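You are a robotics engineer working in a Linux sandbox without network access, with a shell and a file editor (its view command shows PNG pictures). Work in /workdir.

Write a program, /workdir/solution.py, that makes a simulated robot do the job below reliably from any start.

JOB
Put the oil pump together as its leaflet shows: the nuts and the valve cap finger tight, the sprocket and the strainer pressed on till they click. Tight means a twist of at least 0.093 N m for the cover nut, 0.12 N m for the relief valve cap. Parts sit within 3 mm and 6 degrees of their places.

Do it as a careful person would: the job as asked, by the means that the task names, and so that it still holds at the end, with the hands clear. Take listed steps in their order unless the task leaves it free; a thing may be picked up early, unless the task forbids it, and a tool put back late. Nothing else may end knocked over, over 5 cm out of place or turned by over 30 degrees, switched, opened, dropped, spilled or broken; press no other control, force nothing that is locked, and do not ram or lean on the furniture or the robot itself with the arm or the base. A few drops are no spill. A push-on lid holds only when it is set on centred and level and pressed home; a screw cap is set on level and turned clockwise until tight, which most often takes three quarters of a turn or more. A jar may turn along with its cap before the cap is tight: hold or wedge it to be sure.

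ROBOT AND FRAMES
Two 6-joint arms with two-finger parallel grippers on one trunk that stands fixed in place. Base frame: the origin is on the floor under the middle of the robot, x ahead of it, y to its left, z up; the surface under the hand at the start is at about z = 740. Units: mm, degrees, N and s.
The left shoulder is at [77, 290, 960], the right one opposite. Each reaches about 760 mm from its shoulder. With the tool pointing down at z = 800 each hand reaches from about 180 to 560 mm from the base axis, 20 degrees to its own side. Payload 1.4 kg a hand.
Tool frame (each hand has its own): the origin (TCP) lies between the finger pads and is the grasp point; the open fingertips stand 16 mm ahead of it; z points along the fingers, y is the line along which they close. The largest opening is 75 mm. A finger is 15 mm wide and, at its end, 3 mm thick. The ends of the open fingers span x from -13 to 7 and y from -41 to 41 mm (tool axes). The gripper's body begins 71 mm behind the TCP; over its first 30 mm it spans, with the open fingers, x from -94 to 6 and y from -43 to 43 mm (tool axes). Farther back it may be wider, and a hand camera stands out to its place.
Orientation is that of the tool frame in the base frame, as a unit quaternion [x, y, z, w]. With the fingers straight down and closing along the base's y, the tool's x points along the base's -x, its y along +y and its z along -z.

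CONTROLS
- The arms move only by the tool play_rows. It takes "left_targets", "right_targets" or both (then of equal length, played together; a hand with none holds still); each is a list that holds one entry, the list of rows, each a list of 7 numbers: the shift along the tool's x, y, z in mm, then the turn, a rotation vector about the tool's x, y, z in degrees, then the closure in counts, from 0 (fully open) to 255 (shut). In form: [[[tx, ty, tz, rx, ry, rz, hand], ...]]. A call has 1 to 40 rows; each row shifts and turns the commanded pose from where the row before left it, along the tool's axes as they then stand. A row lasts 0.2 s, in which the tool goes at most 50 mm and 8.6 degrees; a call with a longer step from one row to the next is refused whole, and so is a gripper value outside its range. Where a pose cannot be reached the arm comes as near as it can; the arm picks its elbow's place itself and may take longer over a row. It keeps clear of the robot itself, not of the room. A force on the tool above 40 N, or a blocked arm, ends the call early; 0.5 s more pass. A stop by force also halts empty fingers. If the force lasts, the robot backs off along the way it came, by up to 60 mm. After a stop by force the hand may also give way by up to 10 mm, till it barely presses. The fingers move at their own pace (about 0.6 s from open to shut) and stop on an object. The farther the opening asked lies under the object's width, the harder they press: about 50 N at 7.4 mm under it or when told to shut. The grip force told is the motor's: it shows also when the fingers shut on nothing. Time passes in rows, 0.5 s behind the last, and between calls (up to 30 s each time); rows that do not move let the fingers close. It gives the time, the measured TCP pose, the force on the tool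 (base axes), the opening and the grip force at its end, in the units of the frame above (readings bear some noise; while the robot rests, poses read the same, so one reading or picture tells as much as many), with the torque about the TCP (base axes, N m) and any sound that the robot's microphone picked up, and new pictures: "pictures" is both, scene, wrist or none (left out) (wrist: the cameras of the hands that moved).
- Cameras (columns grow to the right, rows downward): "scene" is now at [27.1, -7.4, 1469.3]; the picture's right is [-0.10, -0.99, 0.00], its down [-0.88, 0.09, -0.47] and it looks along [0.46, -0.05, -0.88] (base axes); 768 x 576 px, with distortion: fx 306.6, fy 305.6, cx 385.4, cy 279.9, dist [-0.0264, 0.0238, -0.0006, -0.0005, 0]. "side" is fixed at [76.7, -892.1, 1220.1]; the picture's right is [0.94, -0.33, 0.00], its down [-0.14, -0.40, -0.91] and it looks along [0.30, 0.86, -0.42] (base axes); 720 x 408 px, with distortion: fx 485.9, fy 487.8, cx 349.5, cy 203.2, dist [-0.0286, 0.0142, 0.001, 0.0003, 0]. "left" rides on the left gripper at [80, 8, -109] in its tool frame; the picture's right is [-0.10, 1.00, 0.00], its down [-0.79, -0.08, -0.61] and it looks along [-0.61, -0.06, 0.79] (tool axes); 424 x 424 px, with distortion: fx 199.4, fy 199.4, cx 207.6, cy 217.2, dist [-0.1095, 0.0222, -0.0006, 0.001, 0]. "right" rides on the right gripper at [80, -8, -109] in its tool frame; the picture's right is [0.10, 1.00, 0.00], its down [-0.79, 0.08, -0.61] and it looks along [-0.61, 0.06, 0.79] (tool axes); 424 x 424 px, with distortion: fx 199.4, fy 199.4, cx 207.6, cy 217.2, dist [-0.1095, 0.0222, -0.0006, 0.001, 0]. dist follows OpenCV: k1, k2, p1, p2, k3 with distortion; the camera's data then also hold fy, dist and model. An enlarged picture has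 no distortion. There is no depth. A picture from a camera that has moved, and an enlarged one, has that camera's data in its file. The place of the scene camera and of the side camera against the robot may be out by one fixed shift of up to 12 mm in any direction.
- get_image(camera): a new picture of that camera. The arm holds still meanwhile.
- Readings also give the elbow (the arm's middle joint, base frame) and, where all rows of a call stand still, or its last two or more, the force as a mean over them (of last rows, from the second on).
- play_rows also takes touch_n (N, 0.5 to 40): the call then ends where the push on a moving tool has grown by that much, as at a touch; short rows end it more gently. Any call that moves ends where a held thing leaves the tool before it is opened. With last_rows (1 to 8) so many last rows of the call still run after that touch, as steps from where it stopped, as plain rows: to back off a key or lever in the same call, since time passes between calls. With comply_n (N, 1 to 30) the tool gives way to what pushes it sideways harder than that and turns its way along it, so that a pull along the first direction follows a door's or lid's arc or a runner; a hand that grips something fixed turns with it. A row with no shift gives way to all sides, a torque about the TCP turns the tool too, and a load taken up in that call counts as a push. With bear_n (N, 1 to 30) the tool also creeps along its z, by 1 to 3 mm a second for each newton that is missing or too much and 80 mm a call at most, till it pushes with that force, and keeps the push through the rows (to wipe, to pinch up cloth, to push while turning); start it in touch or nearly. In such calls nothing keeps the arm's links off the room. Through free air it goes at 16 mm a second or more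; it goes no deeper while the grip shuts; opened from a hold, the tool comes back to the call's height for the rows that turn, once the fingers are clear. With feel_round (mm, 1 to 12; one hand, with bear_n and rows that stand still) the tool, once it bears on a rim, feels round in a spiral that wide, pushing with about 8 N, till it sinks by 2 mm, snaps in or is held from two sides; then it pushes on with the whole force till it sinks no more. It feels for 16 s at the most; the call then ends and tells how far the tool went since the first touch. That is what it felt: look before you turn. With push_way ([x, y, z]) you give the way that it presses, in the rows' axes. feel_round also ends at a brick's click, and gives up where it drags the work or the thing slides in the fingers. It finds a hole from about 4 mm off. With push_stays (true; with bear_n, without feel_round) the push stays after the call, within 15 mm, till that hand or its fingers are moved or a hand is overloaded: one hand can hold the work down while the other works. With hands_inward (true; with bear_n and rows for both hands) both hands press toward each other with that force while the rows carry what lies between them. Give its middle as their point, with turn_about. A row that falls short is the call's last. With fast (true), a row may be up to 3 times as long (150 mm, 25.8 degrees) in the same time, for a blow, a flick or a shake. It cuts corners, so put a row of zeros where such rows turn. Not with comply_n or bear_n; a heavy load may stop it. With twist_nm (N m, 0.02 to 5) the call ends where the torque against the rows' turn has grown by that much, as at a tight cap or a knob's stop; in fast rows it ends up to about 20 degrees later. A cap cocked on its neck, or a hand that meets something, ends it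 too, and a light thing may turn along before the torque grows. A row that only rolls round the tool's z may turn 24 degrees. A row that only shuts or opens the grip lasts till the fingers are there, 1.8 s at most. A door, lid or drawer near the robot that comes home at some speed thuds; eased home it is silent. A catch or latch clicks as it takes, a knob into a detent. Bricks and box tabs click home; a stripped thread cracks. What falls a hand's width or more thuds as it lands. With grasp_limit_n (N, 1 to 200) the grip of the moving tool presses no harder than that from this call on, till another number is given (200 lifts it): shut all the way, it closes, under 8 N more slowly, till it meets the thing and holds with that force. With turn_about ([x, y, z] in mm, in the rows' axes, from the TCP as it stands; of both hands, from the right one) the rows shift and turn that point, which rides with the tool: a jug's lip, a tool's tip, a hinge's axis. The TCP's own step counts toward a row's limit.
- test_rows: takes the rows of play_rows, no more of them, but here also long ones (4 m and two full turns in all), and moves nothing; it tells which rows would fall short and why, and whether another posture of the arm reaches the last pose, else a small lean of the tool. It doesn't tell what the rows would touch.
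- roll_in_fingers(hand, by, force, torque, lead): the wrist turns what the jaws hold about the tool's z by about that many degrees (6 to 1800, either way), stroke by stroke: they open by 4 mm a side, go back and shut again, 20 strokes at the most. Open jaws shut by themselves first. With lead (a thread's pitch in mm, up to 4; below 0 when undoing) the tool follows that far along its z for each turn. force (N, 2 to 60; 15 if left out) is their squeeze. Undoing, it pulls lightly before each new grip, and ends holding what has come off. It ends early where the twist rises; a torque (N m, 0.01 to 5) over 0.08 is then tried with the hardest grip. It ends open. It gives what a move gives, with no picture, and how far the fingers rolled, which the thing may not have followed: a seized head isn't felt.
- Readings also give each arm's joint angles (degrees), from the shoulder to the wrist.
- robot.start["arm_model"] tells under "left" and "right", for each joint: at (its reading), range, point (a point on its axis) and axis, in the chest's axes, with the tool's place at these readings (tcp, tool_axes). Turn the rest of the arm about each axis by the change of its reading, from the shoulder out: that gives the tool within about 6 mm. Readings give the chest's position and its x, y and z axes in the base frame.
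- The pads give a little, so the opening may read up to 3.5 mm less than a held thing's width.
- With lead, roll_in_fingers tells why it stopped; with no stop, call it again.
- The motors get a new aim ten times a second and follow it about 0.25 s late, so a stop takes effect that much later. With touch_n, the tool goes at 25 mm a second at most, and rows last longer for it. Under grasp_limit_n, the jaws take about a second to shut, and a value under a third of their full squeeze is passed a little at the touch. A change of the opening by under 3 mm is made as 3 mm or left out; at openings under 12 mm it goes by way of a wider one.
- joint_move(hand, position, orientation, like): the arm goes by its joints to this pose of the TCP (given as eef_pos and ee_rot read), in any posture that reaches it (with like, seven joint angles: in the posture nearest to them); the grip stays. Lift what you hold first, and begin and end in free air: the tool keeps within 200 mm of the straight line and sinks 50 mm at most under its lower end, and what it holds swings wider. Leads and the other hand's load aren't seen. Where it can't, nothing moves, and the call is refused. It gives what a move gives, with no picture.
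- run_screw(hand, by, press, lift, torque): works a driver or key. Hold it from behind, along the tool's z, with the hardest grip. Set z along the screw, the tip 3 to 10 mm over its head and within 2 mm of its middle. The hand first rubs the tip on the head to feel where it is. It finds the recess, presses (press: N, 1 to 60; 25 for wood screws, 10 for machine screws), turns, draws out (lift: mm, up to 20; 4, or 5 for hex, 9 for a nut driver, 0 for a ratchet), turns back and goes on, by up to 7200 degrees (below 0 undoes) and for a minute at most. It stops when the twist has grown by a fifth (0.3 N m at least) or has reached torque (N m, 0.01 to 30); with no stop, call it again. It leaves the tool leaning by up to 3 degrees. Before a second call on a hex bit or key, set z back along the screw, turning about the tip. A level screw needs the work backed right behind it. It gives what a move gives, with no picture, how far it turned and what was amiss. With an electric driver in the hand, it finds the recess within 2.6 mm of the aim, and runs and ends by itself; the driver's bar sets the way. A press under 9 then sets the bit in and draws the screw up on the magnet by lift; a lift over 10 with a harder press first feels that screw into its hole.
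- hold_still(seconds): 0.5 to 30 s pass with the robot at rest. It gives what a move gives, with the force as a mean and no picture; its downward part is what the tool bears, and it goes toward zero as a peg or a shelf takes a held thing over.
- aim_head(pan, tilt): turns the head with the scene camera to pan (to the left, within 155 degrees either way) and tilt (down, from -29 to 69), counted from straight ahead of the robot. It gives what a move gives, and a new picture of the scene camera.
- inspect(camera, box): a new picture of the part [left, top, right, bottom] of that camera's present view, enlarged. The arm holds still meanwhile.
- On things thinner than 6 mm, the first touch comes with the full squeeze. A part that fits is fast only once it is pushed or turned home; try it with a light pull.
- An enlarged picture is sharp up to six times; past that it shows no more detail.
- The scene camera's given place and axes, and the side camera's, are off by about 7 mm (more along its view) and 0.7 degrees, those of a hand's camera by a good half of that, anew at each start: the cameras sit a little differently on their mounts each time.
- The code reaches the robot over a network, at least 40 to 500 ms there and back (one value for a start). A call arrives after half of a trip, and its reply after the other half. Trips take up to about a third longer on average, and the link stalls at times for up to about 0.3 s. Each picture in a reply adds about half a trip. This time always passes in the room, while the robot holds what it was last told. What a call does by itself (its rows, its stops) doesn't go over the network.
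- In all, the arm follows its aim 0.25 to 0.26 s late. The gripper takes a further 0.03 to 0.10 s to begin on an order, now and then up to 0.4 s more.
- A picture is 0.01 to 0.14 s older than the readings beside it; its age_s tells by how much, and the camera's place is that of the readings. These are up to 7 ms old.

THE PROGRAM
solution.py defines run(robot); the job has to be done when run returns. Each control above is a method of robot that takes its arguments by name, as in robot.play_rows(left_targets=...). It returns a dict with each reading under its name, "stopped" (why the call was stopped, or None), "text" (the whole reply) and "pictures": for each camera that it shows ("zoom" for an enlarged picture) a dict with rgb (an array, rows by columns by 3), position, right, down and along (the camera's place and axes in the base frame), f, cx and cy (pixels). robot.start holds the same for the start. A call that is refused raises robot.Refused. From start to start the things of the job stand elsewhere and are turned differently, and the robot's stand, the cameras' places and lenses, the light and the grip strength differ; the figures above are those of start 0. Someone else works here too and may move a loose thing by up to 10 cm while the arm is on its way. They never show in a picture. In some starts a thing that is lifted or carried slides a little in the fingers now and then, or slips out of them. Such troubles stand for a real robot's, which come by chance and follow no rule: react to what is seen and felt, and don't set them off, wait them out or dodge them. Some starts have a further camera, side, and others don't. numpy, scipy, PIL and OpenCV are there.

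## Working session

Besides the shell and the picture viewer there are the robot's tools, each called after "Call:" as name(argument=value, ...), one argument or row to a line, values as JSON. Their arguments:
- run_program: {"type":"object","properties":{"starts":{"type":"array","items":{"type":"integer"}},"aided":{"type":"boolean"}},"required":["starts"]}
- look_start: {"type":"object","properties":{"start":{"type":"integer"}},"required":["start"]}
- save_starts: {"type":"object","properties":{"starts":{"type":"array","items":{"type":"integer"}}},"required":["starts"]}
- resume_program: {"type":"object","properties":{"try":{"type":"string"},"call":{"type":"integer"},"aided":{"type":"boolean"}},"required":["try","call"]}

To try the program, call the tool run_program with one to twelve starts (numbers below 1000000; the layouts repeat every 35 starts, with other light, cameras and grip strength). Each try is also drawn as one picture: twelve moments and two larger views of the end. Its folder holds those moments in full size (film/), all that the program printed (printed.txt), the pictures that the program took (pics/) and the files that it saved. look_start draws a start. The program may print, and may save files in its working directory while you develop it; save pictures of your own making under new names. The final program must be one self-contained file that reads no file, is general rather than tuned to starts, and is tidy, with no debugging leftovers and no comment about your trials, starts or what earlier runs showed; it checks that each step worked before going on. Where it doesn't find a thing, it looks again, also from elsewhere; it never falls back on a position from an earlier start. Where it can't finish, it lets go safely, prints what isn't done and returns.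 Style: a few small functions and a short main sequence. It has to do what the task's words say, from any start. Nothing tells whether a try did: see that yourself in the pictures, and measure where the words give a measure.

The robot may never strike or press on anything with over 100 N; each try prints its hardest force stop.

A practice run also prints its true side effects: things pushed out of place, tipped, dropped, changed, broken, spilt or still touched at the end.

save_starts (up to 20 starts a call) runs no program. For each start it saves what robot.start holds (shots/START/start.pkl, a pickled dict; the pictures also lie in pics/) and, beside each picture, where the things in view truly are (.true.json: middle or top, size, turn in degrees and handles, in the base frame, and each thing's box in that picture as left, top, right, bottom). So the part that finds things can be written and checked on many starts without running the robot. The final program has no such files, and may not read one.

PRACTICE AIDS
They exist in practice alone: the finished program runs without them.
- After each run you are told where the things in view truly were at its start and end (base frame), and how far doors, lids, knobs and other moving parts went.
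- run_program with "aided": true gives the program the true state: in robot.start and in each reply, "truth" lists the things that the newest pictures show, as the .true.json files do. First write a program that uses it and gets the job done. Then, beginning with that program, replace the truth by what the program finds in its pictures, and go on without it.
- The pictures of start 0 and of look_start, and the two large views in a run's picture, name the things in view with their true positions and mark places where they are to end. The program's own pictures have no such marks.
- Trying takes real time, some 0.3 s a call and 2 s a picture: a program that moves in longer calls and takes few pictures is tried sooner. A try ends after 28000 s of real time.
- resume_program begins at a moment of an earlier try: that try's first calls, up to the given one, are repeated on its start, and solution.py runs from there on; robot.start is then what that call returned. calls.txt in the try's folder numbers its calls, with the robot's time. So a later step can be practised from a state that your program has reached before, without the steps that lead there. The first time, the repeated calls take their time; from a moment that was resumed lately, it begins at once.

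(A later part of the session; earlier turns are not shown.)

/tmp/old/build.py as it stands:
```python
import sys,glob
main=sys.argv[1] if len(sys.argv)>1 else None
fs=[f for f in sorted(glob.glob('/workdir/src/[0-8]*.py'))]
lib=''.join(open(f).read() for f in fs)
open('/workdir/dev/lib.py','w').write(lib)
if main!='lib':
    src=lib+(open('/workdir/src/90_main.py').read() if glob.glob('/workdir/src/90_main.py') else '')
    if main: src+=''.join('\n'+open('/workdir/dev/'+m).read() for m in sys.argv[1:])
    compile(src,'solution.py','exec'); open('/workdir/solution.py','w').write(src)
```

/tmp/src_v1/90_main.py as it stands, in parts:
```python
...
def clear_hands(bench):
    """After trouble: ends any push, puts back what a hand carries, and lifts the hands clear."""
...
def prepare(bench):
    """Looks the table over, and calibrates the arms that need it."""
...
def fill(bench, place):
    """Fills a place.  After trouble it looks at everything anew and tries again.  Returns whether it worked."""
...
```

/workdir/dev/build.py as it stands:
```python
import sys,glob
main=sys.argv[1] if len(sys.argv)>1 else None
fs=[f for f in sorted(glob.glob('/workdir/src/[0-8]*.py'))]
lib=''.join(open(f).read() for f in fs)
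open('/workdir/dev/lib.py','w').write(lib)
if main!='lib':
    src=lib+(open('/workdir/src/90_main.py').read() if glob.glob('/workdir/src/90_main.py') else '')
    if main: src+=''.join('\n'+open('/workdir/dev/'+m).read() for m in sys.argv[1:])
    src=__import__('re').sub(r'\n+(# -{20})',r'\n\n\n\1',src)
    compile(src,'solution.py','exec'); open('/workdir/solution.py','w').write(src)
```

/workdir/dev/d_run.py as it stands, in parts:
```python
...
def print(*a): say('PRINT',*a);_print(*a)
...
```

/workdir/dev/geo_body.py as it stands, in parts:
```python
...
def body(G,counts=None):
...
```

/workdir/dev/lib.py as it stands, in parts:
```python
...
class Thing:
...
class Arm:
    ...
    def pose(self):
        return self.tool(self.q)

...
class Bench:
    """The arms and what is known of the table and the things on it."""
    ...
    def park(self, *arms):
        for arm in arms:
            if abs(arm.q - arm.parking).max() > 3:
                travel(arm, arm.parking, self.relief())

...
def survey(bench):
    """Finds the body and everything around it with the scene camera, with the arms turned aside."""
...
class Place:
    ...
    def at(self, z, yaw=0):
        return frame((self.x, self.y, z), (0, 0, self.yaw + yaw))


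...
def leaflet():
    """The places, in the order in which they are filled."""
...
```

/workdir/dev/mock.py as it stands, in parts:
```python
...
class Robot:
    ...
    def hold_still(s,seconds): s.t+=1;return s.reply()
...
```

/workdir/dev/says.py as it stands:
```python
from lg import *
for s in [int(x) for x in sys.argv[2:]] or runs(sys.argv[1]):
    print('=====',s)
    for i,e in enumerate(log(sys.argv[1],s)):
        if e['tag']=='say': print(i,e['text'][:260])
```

```bash
cd /workdir; cat src/50_plan.py
```

```text
# ---------------------------------------------------------------- planning

PITCHES = np.array([0, 8, -8, 16, -16, 24, -24, 31, -31, 37, -37, 43, -42, -46, -52, -58])
ROLLS = np.array([0, 15, -15, 30, -30, 40, -40, 50, -50])
GAP = 5
HOVER = 30


class Relief:
    """The heights of the table and of the things on it, on a millimetre grid."""
    CORNER, SIZE = np.array([-200, -1000]), np.array([1250, 1900])

    def __init__(self, things):
        corners = [apply(thing.pose, prism.corners) for thing in things for prism in thing.kind.shape.prisms]
        self.fine = np.full(self.SIZE[::-1], TABLE_Z, np.float32)
        for points in sorted(corners, key=lambda points: points[:, 2].max()):
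            hull = cv2.convexHull(np.round(points[:, :2] - self.CORNER).astype(np.int32))
            cv2.fillConvexPoly(self.fine, hull, points[:, 2].max())
        self.near, self.coarse = (cv2.dilate(self.fine, np.ones((n, n), np.uint8)) for n in (7, 23))

    def above(self, heights, frames, points):
        """For each frame, how far the lowest of its points stays above the heights."""
        x, y, z = np.moveaxis(frames[..., :3, :3] @ points.T + frames[..., :3, 3:], -2, 0)
        i, j = (np.clip(v - c + 0.5, 0, n - 1).astype(int) for v, c, n in zip((x, y), self.CORNER, self.SIZE))
        return (z - heights[j, i]).min(-1)

    def headroom(self, tools, carried):
        """How far the hand, and points that ride with it, stay above everything, low things unseen included."""
        return self.above(np.maximum(self.coarse, TABLE_Z + 30), tools, np.vstack([PALM, carried]))


def grasps(thing, grip, step=15):
    """Tool frames, in the thing's frame, that hold it at a grip: a row for each turn about its axis."""
    (x, low, width), axis = grip, thing.pose[:3, 2]
    if abs(axis[2]) > 0.99:
        flats = thing.kind.flats or step
        turns = np.add.outer(np.arange(0, 360, flats), (0, -15, 15) if flats == 60 else (0,)).ravel()
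        headings = np.array([yaw_of(thing.pose)])
    else:
        turns, headings = ROLLS, np.degrees(np.arctan2(axis[1], axis[0])) + np.array([0, 180])
    held = (frame(turn=thing.pose[:3, :3].T) @ spin(2, headings[:, None]) @ spin(1, 180 + PITCHES)).reshape(-1, 4, 4)
    tips = np.array([(7, 0, 15), (7, 0, 6), (-4.5, 0, 15), (-15.5, 0, 2)])
    held[:, :3, 3] = (0, 0, low) - held[:, :3, :3] @ PINCH
    held[:, 2, 3] -= (held[:, 2, :3] @ (tips - PINCH).T).min(1)
    lowest = ((thing.pose @ held)[:, 2] @ np.c_[tips, np.ones(len(tips))].T).min(1)
    held[:, :3, 3] += np.maximum(TABLE_Z + 2 - lowest, 0)[:, None] * thing.pose[2, :3]
    return frame((x, 0, 0)) @ spin(2, turns[:, None]) @ held[~fouls(thing.kind, held, width)]


def fouls(kind, held, width):
    """In which grasps the fingers would meet a wider part of the thing before they reach its grip."""
    x, y, z = np.moveaxis(held[:, :3, :3] @ finger_points(round(width)).T + held[:, :3, 3:], 1, 0)
    met = np.zeros(x.shape, bool)
    for prism in kind.shape.prisms:
        radius = prism.outline[:, 1].max()
        met |= (radius > width / 2 + GAP) & (np.hypot(x, y) < radius + 1) & (z > prism.z0 - 1.5) & (z < prism.z1 + 1.5)
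    return met.any(1)


def backed(tool, height):
    """The tool, drawn back from between its jaws till it is that much higher."""
    way = UP - tool[2, 1] * tool[:3, 1]
    return frame(height * way / way[2]) @ tool


def askew(kind, grasp):
    """By how many degrees the jaws stand off the thing's flats in these grasps."""
    closing = np.degrees(np.arctan2(grasp[..., 1, 1], grasp[..., 0, 1]))
    return wrap(closing - 90, kind.flats) if kind.flats else 0 * closing


def effort(arm, tools, width, relief, rise=HOVER):
    """How awkward it is to lower the hand to each of these poses; infinite where it cannot be done."""
    q = np.array([arm.solve(tools), arm.solve(raised(tools, rise))])
    room = leeway(q).min(0)
    cost, fit = np.full(room.shape, np.inf), room > 1.5
    tools, points = tools[fit], finger_points(round(min(width + 2 * GAP, OPEN)))
    palm, swept = relief.above(relief.coarse, tools, PALM), np.vstack([points, finger_points(round(width))])
    free = (relief.above(relief.fine, tools, swept) > 0.5) & (relief.above(relief.near, tools, PALM) > 2) & (palm > -12)
    tight = 4 * (relief.above(relief.near, tools, points) < 0.5) + np.maximum(20 - palm, 0) ** 2 / 18
    lean = np.degrees(np.arccos(np.clip(-tools[:, 2, 2], -1, 1)))
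    posture = 16 / room[fit] + (np.maximum(55 - q[:, fit, 2].min(0), 0) / 8) ** 2 + (lean / 22) ** 2
    blind = relief.above(relief.fine, tools, SIGHT) < 0
    cost[fit] = np.where(free, posture + tight + 5 * blind + 12 * abs(tools[:, 2, 1]), np.inf)
    return cost


@dataclass
class Transfer:
    """An arm takes a thing by a grip, at the grasp (tool frame in the thing's), and brings it to the goal."""
    cost: float
    arm: Arm = None
    thing: Thing = None
    grip: tuple = None
    grasp: np.ndarray = None
    goal: np.ndarray = None


def cost_of(transfer):
    return transfer.cost


def transfers(bench, thing, goals, relief, grips, keyed=False, rise=HOVER, turns=(0,)):
    """For each goal, the easiest way to bring the thing there in one go and to give it the turns.
    Unless the goals are keyed, the thing may arrive turned anyhow about its axis."""
    best = [Transfer(np.inf)] * len(goals)
    for arm, grip in product(bench.arms, grips):
        held = grasps(thing, grip)
        taking = effort(arm, thing.pose @ held, grip[2], relief) + abs(askew(thing.kind, held)) / 4
        taking += 3 * (grip != thing.kind.grip) + bench.whim * RANDOM.random(taking.shape[1])
        fit = np.isfinite(taking) & (keyed | (taking == taking.min(0)))
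        if fit.any():
            held, taking = held[fit], taking[fit]
            spins = spin(2, (not keyed) * -np.degrees(np.arctan2(held[:, 1, 2], held[:, 0, 2])))
            tools = goals[:, None, None] @ spin(2, turns)[:, None] @ spins @ held
            costs = taking + effort(arm, tools, grip[2], relief, rise).max(1)
            best = [min(known, Transfer(row[k], arm, thing, grip, held[k], goal @ spins[k]), key=cost_of)
                    for known, row, k, goal in zip(best, costs, costs.argmin(1), goals)]
    return best


def free_spots(table, relief, radius):
    """A few empty places well within the table's outline, near the robot and far from the things."""
    room = cv2.distanceTransform((relief.fine == TABLE_Z).astype(np.uint8), cv2.DIST_L2, 3)
    spots = [np.array(p) for p in product(range(230, 600, 10), range(-500, 500, 10))
             if cv2.pointPolygonTest(table, p, True) > radius + 50]
    spots = [(min(room[tuple((p - relief.CORNER)[::-1])] - radius, 60) - norm(p - (330, 0)) / 8, p) for p in spots
             if room[tuple((p - relief.CORNER)[::-1])] > radius + 12]
    chosen = []
    for _, p in sorted(spots, key=lambda spot: -spot[0]):
        if all(norm(p - other) > 90 for other in chosen):
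            chosen.append(p)
    return chosen[:5]


def shifts(bench, thing):
    """The ways to put a thing down on a free spot, no more tilted than it is, the easiest first."""
    kind, relief, found = thing.kind, bench.relief(thing), []
    spots = free_spots(bench.table, relief, kind.shape.size / 2)
    stances = {tilt: kind.stances(tilt)[0] for tilt in kind.tilts if tilt < tilt_of(thing.pose) + 10}
    stances |= {tilt: raised(spin(1, tilt), 3 - kind.shape.lowest(spin(1, tilt)))
                for tilt in kind.toppling if tilt < tilt_of(thing.pose) - 40}
    for spot, (tilt, stance) in product(spots, stances.items()):
        stance = frame((*-apply(stance, kind.shape.middle)[:2], 0)) @ stance
        poses = frame((*spot, TABLE_Z)) @ spin(2, np.arange(0, 360, 24)) @ stance
        ways = transfers(bench, thing, poses, relief, (kind.grip, *kind.spare * (tilt > 0)))
        found += [min(ways, key=cost_of)] if tilt % 180 == 0 and kind.period < 360 else ways
    return sorted((way for way in found if way.cost < np.inf), key=cost_of)


def plan(bench, thing, goals, *needs):
    """The first transfer on the thing's easiest way to a goal, and whether it ends there.
    Where two transfers will not do, it rights the thing as far as it can, or clears its neighbour away."""
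    relief, grips = bench.relief(thing), [thing.kind.grip]
    best = direct = min(transfers(bench, thing, goals, relief, grips, *needs), key=cost_of)
    for first in shifts(bench, thing) if direct.cost > 14 else []:
        if first.cost + 9 < best.cost:
            then = min(transfers(bench, Thing(thing.kind, first.goal), goals, relief, grips, *needs), key=cost_of)
            first.cost += 8 + min(then.cost, 200 + tilt_of(first.goal))
            best = min(best, first, key=cost_of)
    for other in bench.besides(thing) if best.cost == np.inf else []:
        if other.kind.grip and not other.fitted and other.gap(thing) < 25:
            best = min([best, *shifts(bench, other)], key=cost_of)
    if best.cost == np.inf:
        raise Trouble(f"no way was found to bring the {thing.kind.name} to its place")
    return best, best is direct


def too_far(arm, thing, relief):
    """Whether a thing stands so far off that the arm could take it only at full stretch, if at all.
    The idler, which is wide and slides well, is allowed less stretch than the others."""
    distance, elbow = (615, STRETCHED + 5) if thing.kind is IDLER else (650, STRETCHED - 4)
    tools = thing.pose @ grasps(thing, thing.kind.grip).reshape(-1, 4, 4)
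    easy = np.isfinite(effort(arm, tools, thing.kind.grip[2], relief)) & (arm.solve(tools)[:, 2] > elbow)
    return norm((thing.pose - arm.foot)[:2, 3]) > distance and not easy.any()


def pull(arm, thing, relief):
    """The tool's pose in which a fingertip's corner dips into a thing's top, and a free way towards the arm."""
    top, tips = apply(thing.pose, (thing.kind.grip[0], 0, thing.kind.shape.prisms[-1].z1)), finger_points(0)
    out, uniform, n = unit((top - arm.foot[:3, 3]) * (1, 1, 0)), RANDOM.uniform, 3000
    ways = [apply(spin(2, angle), -28 * out) for angle in (0, 15, -15, 30, -30, 45, -45)]
    rooms = [relief.above(relief.fine, np.array([frame(u * way) @ thing.pose for u in (0.5, 1, 1.5)]),
                          thing.kind.shape.points).mean() for way in ways]
    way = ways[np.argmax(np.minimum(rooms, -4))]
    yaws = np.degrees(np.arctan2(out[1], out[0])) + uniform(-15, 15, n)
    tools = spin(2, yaws) @ spin(1, uniform(110, 140, n)) @ spin(2, uniform(-100, 100, n))
    lowest = tips[(tools[:, 2, :3] @ tips.T).argmin(1)]
    tools[:, :3, 3] = top + 4 * out - (tools[:, :3, :3] @ lowest[..., None])[..., 0]
    costs = np.max([effort(arm, frame(u * way) @ tools, 0, relief) for u in (0, 0.5, 1)], 0)
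    costs += 3 * np.fmax(STRETCHED + 6 - arm.solve(tools)[:, 2], 0) + 60 * (abs(tools[:, 2, 0]) < 0.5)
    if costs.min() == np.inf:
        raise Trouble(f"the {thing.kind.name} is out of reach")
    return tools[costs.argmin()], way


def riders(arm):
    """Points of the fingers and of what they hold, in the tool frame."""
    held = apply(arm.load.held, arm.load.kind.shape.points[::7]) if arm.load else np.zeros((0, 3))
    return np.vstack([finger_points(round(arm.width)), held])


def travel(arm, q, relief):
    """Moves an arm to joint angles, no higher over the things than it needs."""
    ends, carried = np.array([arm.q, arm.reachable(q)]), riders(arm)
    places, rooms = arm.tool(ends)[:, None, :3, 3], relief.headroom(arm.tool(ends), carried).clip(4)[:, None]
    ways = []
    for lift, out in sorted(product((0, 3, 6, 10, 14, 19, 25, 32, 40), (0, 10, 22)), key=sum):
        high = np.clip(ends + (0, -lift, -out, 0.7 * (lift + out), 0, 0), LOWEST, HIGHEST)
        across = np.linspace(*high, 80)
        tools = arm.tool(across)
        needed = np.minimum((rooms - 2 + norm(tools[:, :3, 3] - places, axis=2) / 2).min(0), 25)
        ways.append((min((relief.headroom(tools, carried) - needed).min(), camera_room(across).min()), high))
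        if ways[-1][0] >= 0:
            break
    way = eased([arm.q, *max(ways, key=lambda way: way[0])[1], q])
    drift = twist(inv(forward(arm.q)) @ arm.aim)
    fading = np.linspace(1, 0, len(way) + 1)[1:]
    arm.play([T @ frame(u * drift[:3], u * drift[3:]) for T, u in zip(way, fading)], rest=2)
    if arm.stopped or abs(arm.q - q).max() > 5:
        raise Trouble(f"the {arm.name} arm did not arrive: {arm.stopped or 'it was held up'}")
```

```bash
cd /workdir; grep aim_head runs/035_start723/calls.txt; echo; grep aim_head runs/035_start729/calls.txt; cat runs/035_start729/printed.txt | head; cat > dev/d_res.py <<'EOF'
def _run0(robot):
    st=robot.hold_still(seconds=0.5);st['pictures']={n:robot.get_image(camera=n)['pictures'][n] for n in('left','right')}
    robot.start=st
    bench,places=Bench(robot),leaflet()
    clear_hands(bench);survey(bench)
    bench.things=[bench.body]
    for k,p in enumerate(places[:NFIT]):
        p.part=Thing(p.kind,bench.body.pose@p.at(p.home),True);p.fast=k<NFAST;bench.things.append(p.part)
    prepare(bench)
    for place in places[NFAST:NEND]:
        if not fill(bench,place): break
    bench.park(*bench.arms);print([p.fast for p in places])
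EOF
grep -n "def Bench\|robot.start" src/*.py
```

```text
5 13.0 s aim_head
167 359.8 s aim_head
743 1628.7 s aim_head
767 1683.3 s aim_head
896 2145.8 s aim_head
926 2210.5 s aim_head
955 2278.6 s aim_head
981 2342.3 s aim_head
1104 2779.3 s aim_head

5 11.9 s aim_head
170 324.9 s aim_head
348 693.9 s aim_head
372 753.2 s aim_head
485 981.3 s aim_head
603 1235.0 s aim_head
641 1325.8 s aim_head
785 1636.6 s aim_head
900 1858.0 s aim_head
Attempt 1 at the nut: the nut is not where it was.
Attempt 1 at the nut: the nut is not seen in its place.
Attempt 2 at the nut: the nut is not where it was.
Attempt 3 at the nut: the nut does not go into its place.
Attempt 4 at the nut: the nut does not go into its place.
Attempt 5 at the nut: the left hand is held fast.
Attempt 6 at the nut: the nut does not go into its place.
Attempt 7 at the nut: the nut does not go into its place.
Attempt 8 at the nut: the nut does not go into its place.
Not done: nut, nut, plunger, spring, valve cap, sprocket, strainer.
src/40_arm.py:106:        self.lens = robot.start["pictures"][name]
src/40_arm.py:114:        self.note(robot.start)
```

```bash
cd /workdir/dev; echo "NFIT,NFAST,NEND=5,4,5" > d_n.py; python3 build.py d_log.py d_run.py d_res.py d_n.py
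```

```text
(no output)
```

Call:
resume_program(
  try="035_start729",
  call=333,
)

```text
start 729: the program ran to its end; ended at 1283 s after 290 calls; force stops 0; side effects: none; picture: runs/036_start729/film.png
truly, at the start (base frame, mm): oil pump body middle [452.0, -24.0, 776.0], turned -85.0 degrees; drive gear middle [591.0, 295.0, 782.0], turned -141.0 degrees; idler gear middle [406.0, 334.0, 753.0], turned 1.0 degrees; pump cover middle [347.0, 208.0, 755.0], turned -106.0 degrees; relief plunger middle [550.0, -150.0, 751.0], turned 176.0 degrees; relief spring middle [343.0, -384.0, 754.0], turned 112.0 degrees; cover nut middle [339.0, -97.0, 746.0], turned -134.0 degrees; cover nut middle [293.0, 53.0, 746.0], turned 115.0 degrees; cover nut middle [380.0, -369.0, 746.0], turned -142.0 degrees; drive sprocket middle [434.0, 413.0, 750.0], turned -70.0 degrees; relief valve cap middle [332.0, -153.0, 749.0], turned 10.0 degrees; pickup strainer middle [350.0, -294.0, 757.0], turned 138.0 degrees; gear board middle [487.0, 260.0, 749.0], turned -90.0 degrees; valve board middle [477.0, -320.0, 752.0], turned -90.0 degrees
truly, at the end (base frame, mm): oil pump body middle [452.0, -24.0, 776.0], turned -85.0 degrees; drive gear middle [450.0, -8.0, 798.0], turned -171.0 degrees; idler gear middle [453.0, -40.0, 779.0], turned -22.0 degrees; pump cover middle [452.0, -24.0, 807.0], turned -85.0 degrees; relief plunger middle [550.0, -150.0, 751.0], turned 176.0 degrees; relief spring middle [343.0, -384.0, 754.0], turned 112.0 degrees; cover nut middle [456.0, -71.0, 806.0], turned -154.0 degrees; cover nut middle [478.0, 24.0, 806.0], turned -44.0 degrees; cover nut middle [380.0, -369.0, 746.0], turned -142.0 degrees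; drive sprocket middle [434.0, 413.0, 750.0], turned -70.0 degrees; relief valve cap middle [332.0, -153.0, 749.0], turned 10.0 degrees; pickup strainer middle [350.0, -294.0, 757.0], turned 138.0 degrees; valve board middle [477.0, -320.0, 752.0], turned -90.0 degrees
truly, parts that move: brake pad box inner wall turns from 90 (shut) to 0 (open) degrees: 0 at the start, 0 to 0 on the way, 0 at the end
Attempt 1 at the nut: the nut is not seen in its place.
[True, True, True, True, True, False, False, False, False, False, False]
MB 254 cpu 131 calls 197 looks 55
```

```bash
cd /workdir/dev; python3 says.py 36 729 | cut -c1-170 | head -70;  echo "NFIT,NFAST,NEND=10,10,11" > d_n.py; python3 build.py d_log.py d_run.py d_res.py d_n.py
```

```text
===== 729
13 survey 8 parts ['nut 180', 'strainer 75']
20 survey 11 parts ['strainer 75']
39 left cal [0.5 0.4 3.7 1.5 0.9 0.4 1.  1.2] foot [-19.6  12.8   3.3] off [-0.7  0.  -1.  -6.2 -1.4  0.1] mag 1.0187
59 right cal [0.7 2.  1.4 0.2 0.6 1.5 0.8] foot [25.6 11.2 -0.5] off [ 0.   0.2  0.5  2.8  0.3 -2.8] mag 0.9961
61 >> nut t 868.0
65   seen 0.26 high -99.0 [-46.   30.   60.5   0.    0.   -0. ]
69   seen 0.25 high -99.0 [-46.   30.   60.5   0.    0.   -0. ]
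89   fed [-0.3  0.2  8. ]: at [  26.9 -208.    -0. ] tilt 0.3 yaw -47 F [1.5, -0.2, 3.3] Mz 0.0 w 12.0 lag 7.4  
93 PRINT Attempt 1 at the nut: the nut is not seen in its place.
104 survey 11 parts ['strainer 75']
105 >> nut t 950.8
108   recognised nut 0.89 [260.6 -60.4 740.8] tilt 0 low 741.0
109   moved by [-2.  -1.2  0.9] True
111 plan nut left final=True grip 4.5 tilt 0>0 cost 3.3 lean 24>24 q [-58.  38. 108.  17.   7.  12.] [-33.  53.  62.  52. -13. -37.] 0.1s
131   fed [-0.4  0.2  7.4]: at [-48.2  30.4  69.6] tilt 0.3 yaw -150 F [0.9, -0.4, 3.0] Mz 0.02 w 11.9 lag 8.4  
133   stroke 99 of 100 Mz0 0.02: at [-46.4  32.3  69.8] tilt 0.5 yaw 110 F [2.5, -0.7, 2.0] Mz 0.04 w 11.9 lag 10.2  
139   seen 0.82 high 9.4 [-47.   31.7  69.9  -0.    0.6 110.6]
147   stroke 120 of 121 Mz0 0.02: at [-43.3  32.5  69.6] tilt 1.0 yaw -9 F [-4.3, 1.5, 2.0] Mz 0.0 w 12.0 lag 6.2  
154   stroke 120 of 121 Mz0 -0.03: at [-46.4  32.3  69.5] tilt 0.9 yaw -129 F [2.4, 0.5, 1.5] Mz 0.01 w 12.0 lag 1.0  
158   seen 0.82 high 6.0 [-46.2  30.3  66.5  -0.3   0.6  -9.1]
163   stroke 121 of 121 Mz0 -0.01: at [-45.7  32.8  66.1] tilt 1.1 yaw -130 F [-0.3, 0.2, 1.2] Mz 0.03 w 12.0 lag 6.1  
171   stroke 119 of 120 Mz0 0.02: at [-45.9  33.3  66.7] tilt 0.7 yaw -129 F [1.2, -0.4, 0.1] Mz 0.03 w 12.0 lag -0.3  
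175   seen 0.78 high 4.9 [-45.5  29.6  65.4  -0.6   0.7 -10.5]
180   stroke 118 of 119 Mz0 0.00: at [-45.8  32.4  65.3] tilt 1.3 yaw -129 F [1.5, 0.2, 0.0] Mz 0.03 w 12.0 lag 2.3  
187   stroke 121 of 121 Mz0 -0.02: at [-47.   32.6  65.3] tilt 1.0 yaw -129 F [4.4, -2.2, 0.9] Mz 0.01 w 11.9 lag 0.5  
191   seen 0.81 high 4.9 [-45.9  30.4  65.4  -0.2  -0.3 -10.3]
196   stroke 119 of 120 Mz0 0.01: at [-45.4  32.6  65.2] tilt 1.0 yaw -129 F [2.2, -1.4, -0.4] Mz 0.02 w 12.0 lag 1.8  
205   stroke 119 of 121 Mz0 0.02: at [-47.   34.1  65.9] tilt 1.5 yaw -129 F [4.5, -3.8, -0.1] Mz 0.09 w 12.0 lag -2.4  
209   seen 0.79 high 4.3 [-46.5  30.5  64.8  -0.3  -0.2  -9.1]
215   stroke 120 of 121 Mz0 -0.01: at [-44.3  32.6  64.9] tilt 1.3 yaw -129 F [0.2, 1.3, 0.2] Mz 0.01 w 12.0 lag 1.7  
222   stroke 120 of 121 Mz0 -0.01: at [-45.5  32.8  64.8] tilt 1.2 yaw -129 F [2.7, -1.2, 0.6] Mz 0.05 w 12.0 lag 0.9  
226   seen 0.79 high 3.1 [-45.7  30.1  63.6  -0.7  -0.1 -10.5]
231   stroke 119 of 119 Mz0 0.01: at [-45.9  33.4  63.4] tilt 1.2 yaw -129 F [1.7, 0.2, 0.0] Mz 0.01 w 12.0 lag 2.7  
237   stroke 121 of 121 Mz0 -0.07: at [-44.3  32.5  62.8] tilt 1.5 yaw -129 F [-5.3, 1.6, -1.5] Mz 0.07 w 12.0 lag 2.2  
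241   seen 0.81 high 1.6 [-45.1  29.6  62.1  -0.4   0.5 -10. ]
248   stroke 119 of 120 Mz0 -0.01: at [-46.7  32.4  62.4] tilt 1.2 yaw -129 F [4.5, -1.9, 0.3] Mz 0.02 w 12.0 lag -0.9  
256   stroke 120 of 121 Mz0 0.00: at [-46.5  33.9  62. ] tilt 1.2 yaw -129 F [2.2, -0.2, -0.1] Mz 0.03 w 12.0 lag -2.0  
260   seen 0.79 high 0.6 [-45.2  29.7  61.1  -0.5   0.5 -10.1]
265   stroke 120 of 120 Mz0 -0.05: at [-46.5  33.   60.9] tilt 0.8 yaw -130 F [0.4, -0.2, -0.6] Mz 0.05 w 11.9 lag 1.7  
271   stroke 120 of 120 Mz0 0.00: at [-46.2  32.6  61. ] tilt 1.0 yaw -129 F [2.2, -0.6, 1.2] Mz 0.06 w 11.9 lag 2.6  
275   seen 0.81 high 1.0 [-46.4  30.5  61.5  -0.3  -0.2  -9.6]
282   stroke 120 of 120 Mz0 -0.02: at [-46.6  33.6  62.1] tilt 1.1 yaw -129 F [7.1, -3.3, -0.9] Mz 0.02 w 12.0 lag -0.6  
289   stroke 37 of 121 Mz0 0.01: at [-47.1  29.9  61.3] tilt 0.7 yaw -46 F [1.1, -1.1, -0.8] Mz -0.08 w 11.9 lag 0.0 stopped in row 6 (left hand): the torque 
293   seen 0.78 high 0.1 [-46.2  30.   60.6  -0.2  -0.2  73.3]
298   stroke 2 of 23 Mz0 0.04: at [-46.2  31.9  60.9] tilt 0.8 yaw 71 F [-0.1, 0.5, 0.5] Mz -0.1 w 12.0 lag 0.0 stopped in row 2 (left hand): the torque 
302   seen 0.82 high 0.2 [-45.9  30.   60.7  -0.1  -0.3  10.5]
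305 PRINT [True, True, True, True, True, False, False, False, False, False, False]
```

Call:
resume_program(
  try="035_start723",
  call=738,
)

```text
start 723: the program ran to its end; ended at 1913 s after 123 calls; force stops 0; side effects: none; picture: runs/037_start723/film.png
truly, at the start (base frame, mm): oil pump body middle [360.0, 4.0, 776.0], turned -101.0 degrees; drive gear middle [628.0, 289.0, 782.0], turned -64.0 degrees; idler gear middle [417.0, 456.0, 753.0], turned -110.0 degrees; pump cover middle [322.0, 243.0, 755.0], turned 46.0 degrees; relief plunger middle [272.0, -340.0, 751.0], turned 175.0 degrees; relief spring middle [537.0, -39.0, 754.0], turned 84.0 degrees; cover nut middle [295.0, -240.0, 746.0], turned -113.0 degrees; cover nut middle [411.0, -305.0, 746.0], turned -82.0 degrees; cover nut middle [555.0, -296.0, 746.0], turned 149.0 degrees; drive sprocket middle [513.0, 404.0, 760.0], turned 103.0 degrees; relief valve cap middle [539.0, -81.0, 749.0], turned 84.0 degrees; pickup strainer middle [380.0, -193.0, 757.0], turned -19.0 degrees; gear board middle [468.0, 284.0, 749.0], turned -84.0 degrees; valve board middle [477.0, -270.0, 752.0], turned -90.0 degrees
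truly, at the end (base frame, mm): oil pump body middle [360.0, 4.0, 776.0], turned -101.0 degrees; drive gear middle [363.0, 20.0, 798.0], turned -138.0 degrees; idler gear middle [357.0, -11.0, 779.0], turned 139.0 degrees; pump cover middle [361.0, 4.0, 807.0], turned -101.0 degrees; relief plunger middle [343.0, -88.0, 767.0], turned -111.0 degrees; relief spring middle [342.0, -88.0, 792.0], turned 46.0 degrees; cover nut middle [398.0, 44.0, 806.0], turned -80.0 degrees; cover nut middle [352.0, -42.0, 806.0], turned -62.0 degrees; cover nut middle [339.0, 55.0, 806.0], turned 170.0 degrees; drive sprocket middle [363.0, 20.0, 833.0], turned 21.0 degrees; relief valve cap middle [343.0, -88.0, 816.0], turned 130.0 degrees; pickup strainer middle [377.0, 95.0, 806.0], turned -118.0 degrees; gear board middle [468.0, 284.0, 749.0], turned -84.0 degrees; valve board middle [477.0, -270.0, 752.0], turned -90.0 degrees
truly, parts that move: brake pad box right front ear turns from 90 (shut) to 0 (open) degrees: -0 at the start, -0 to -0 on the way, -0 at the end; brake pad box inner wall turns from 90 (shut) to 0 (open) degrees: 0 at the start, 0 to 0 on the way, 0 at the end; brake pad box wall top turns from 90 (shut) to 0 (open) degrees: -0 at the start, -0 to -0 on the way, -0 at the end; brake pad box front wall turns from 90 (shut) to 0 (open) degrees: -0 at the start, -0 to -0 on the way, -0 at the end
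[True, True, True, True, True, True, True, True, True, True, True]
MB 273 cpu 188 calls 70 looks 27
```

```bash
cd /workdir/dev; python3 build.py; cp ../solution.py final_v2.py; rm -rf /tmp/src_v2; cp -r ../src /tmp/src_v2; awk 'length>121' ../solution.py | wc -l; python3 -m pyflakes ../solution.py 2>&1 | head; wc -l ../solution.py
```

```text
0
python3.13: No module named pyflakes
1915 ../solution.py
```

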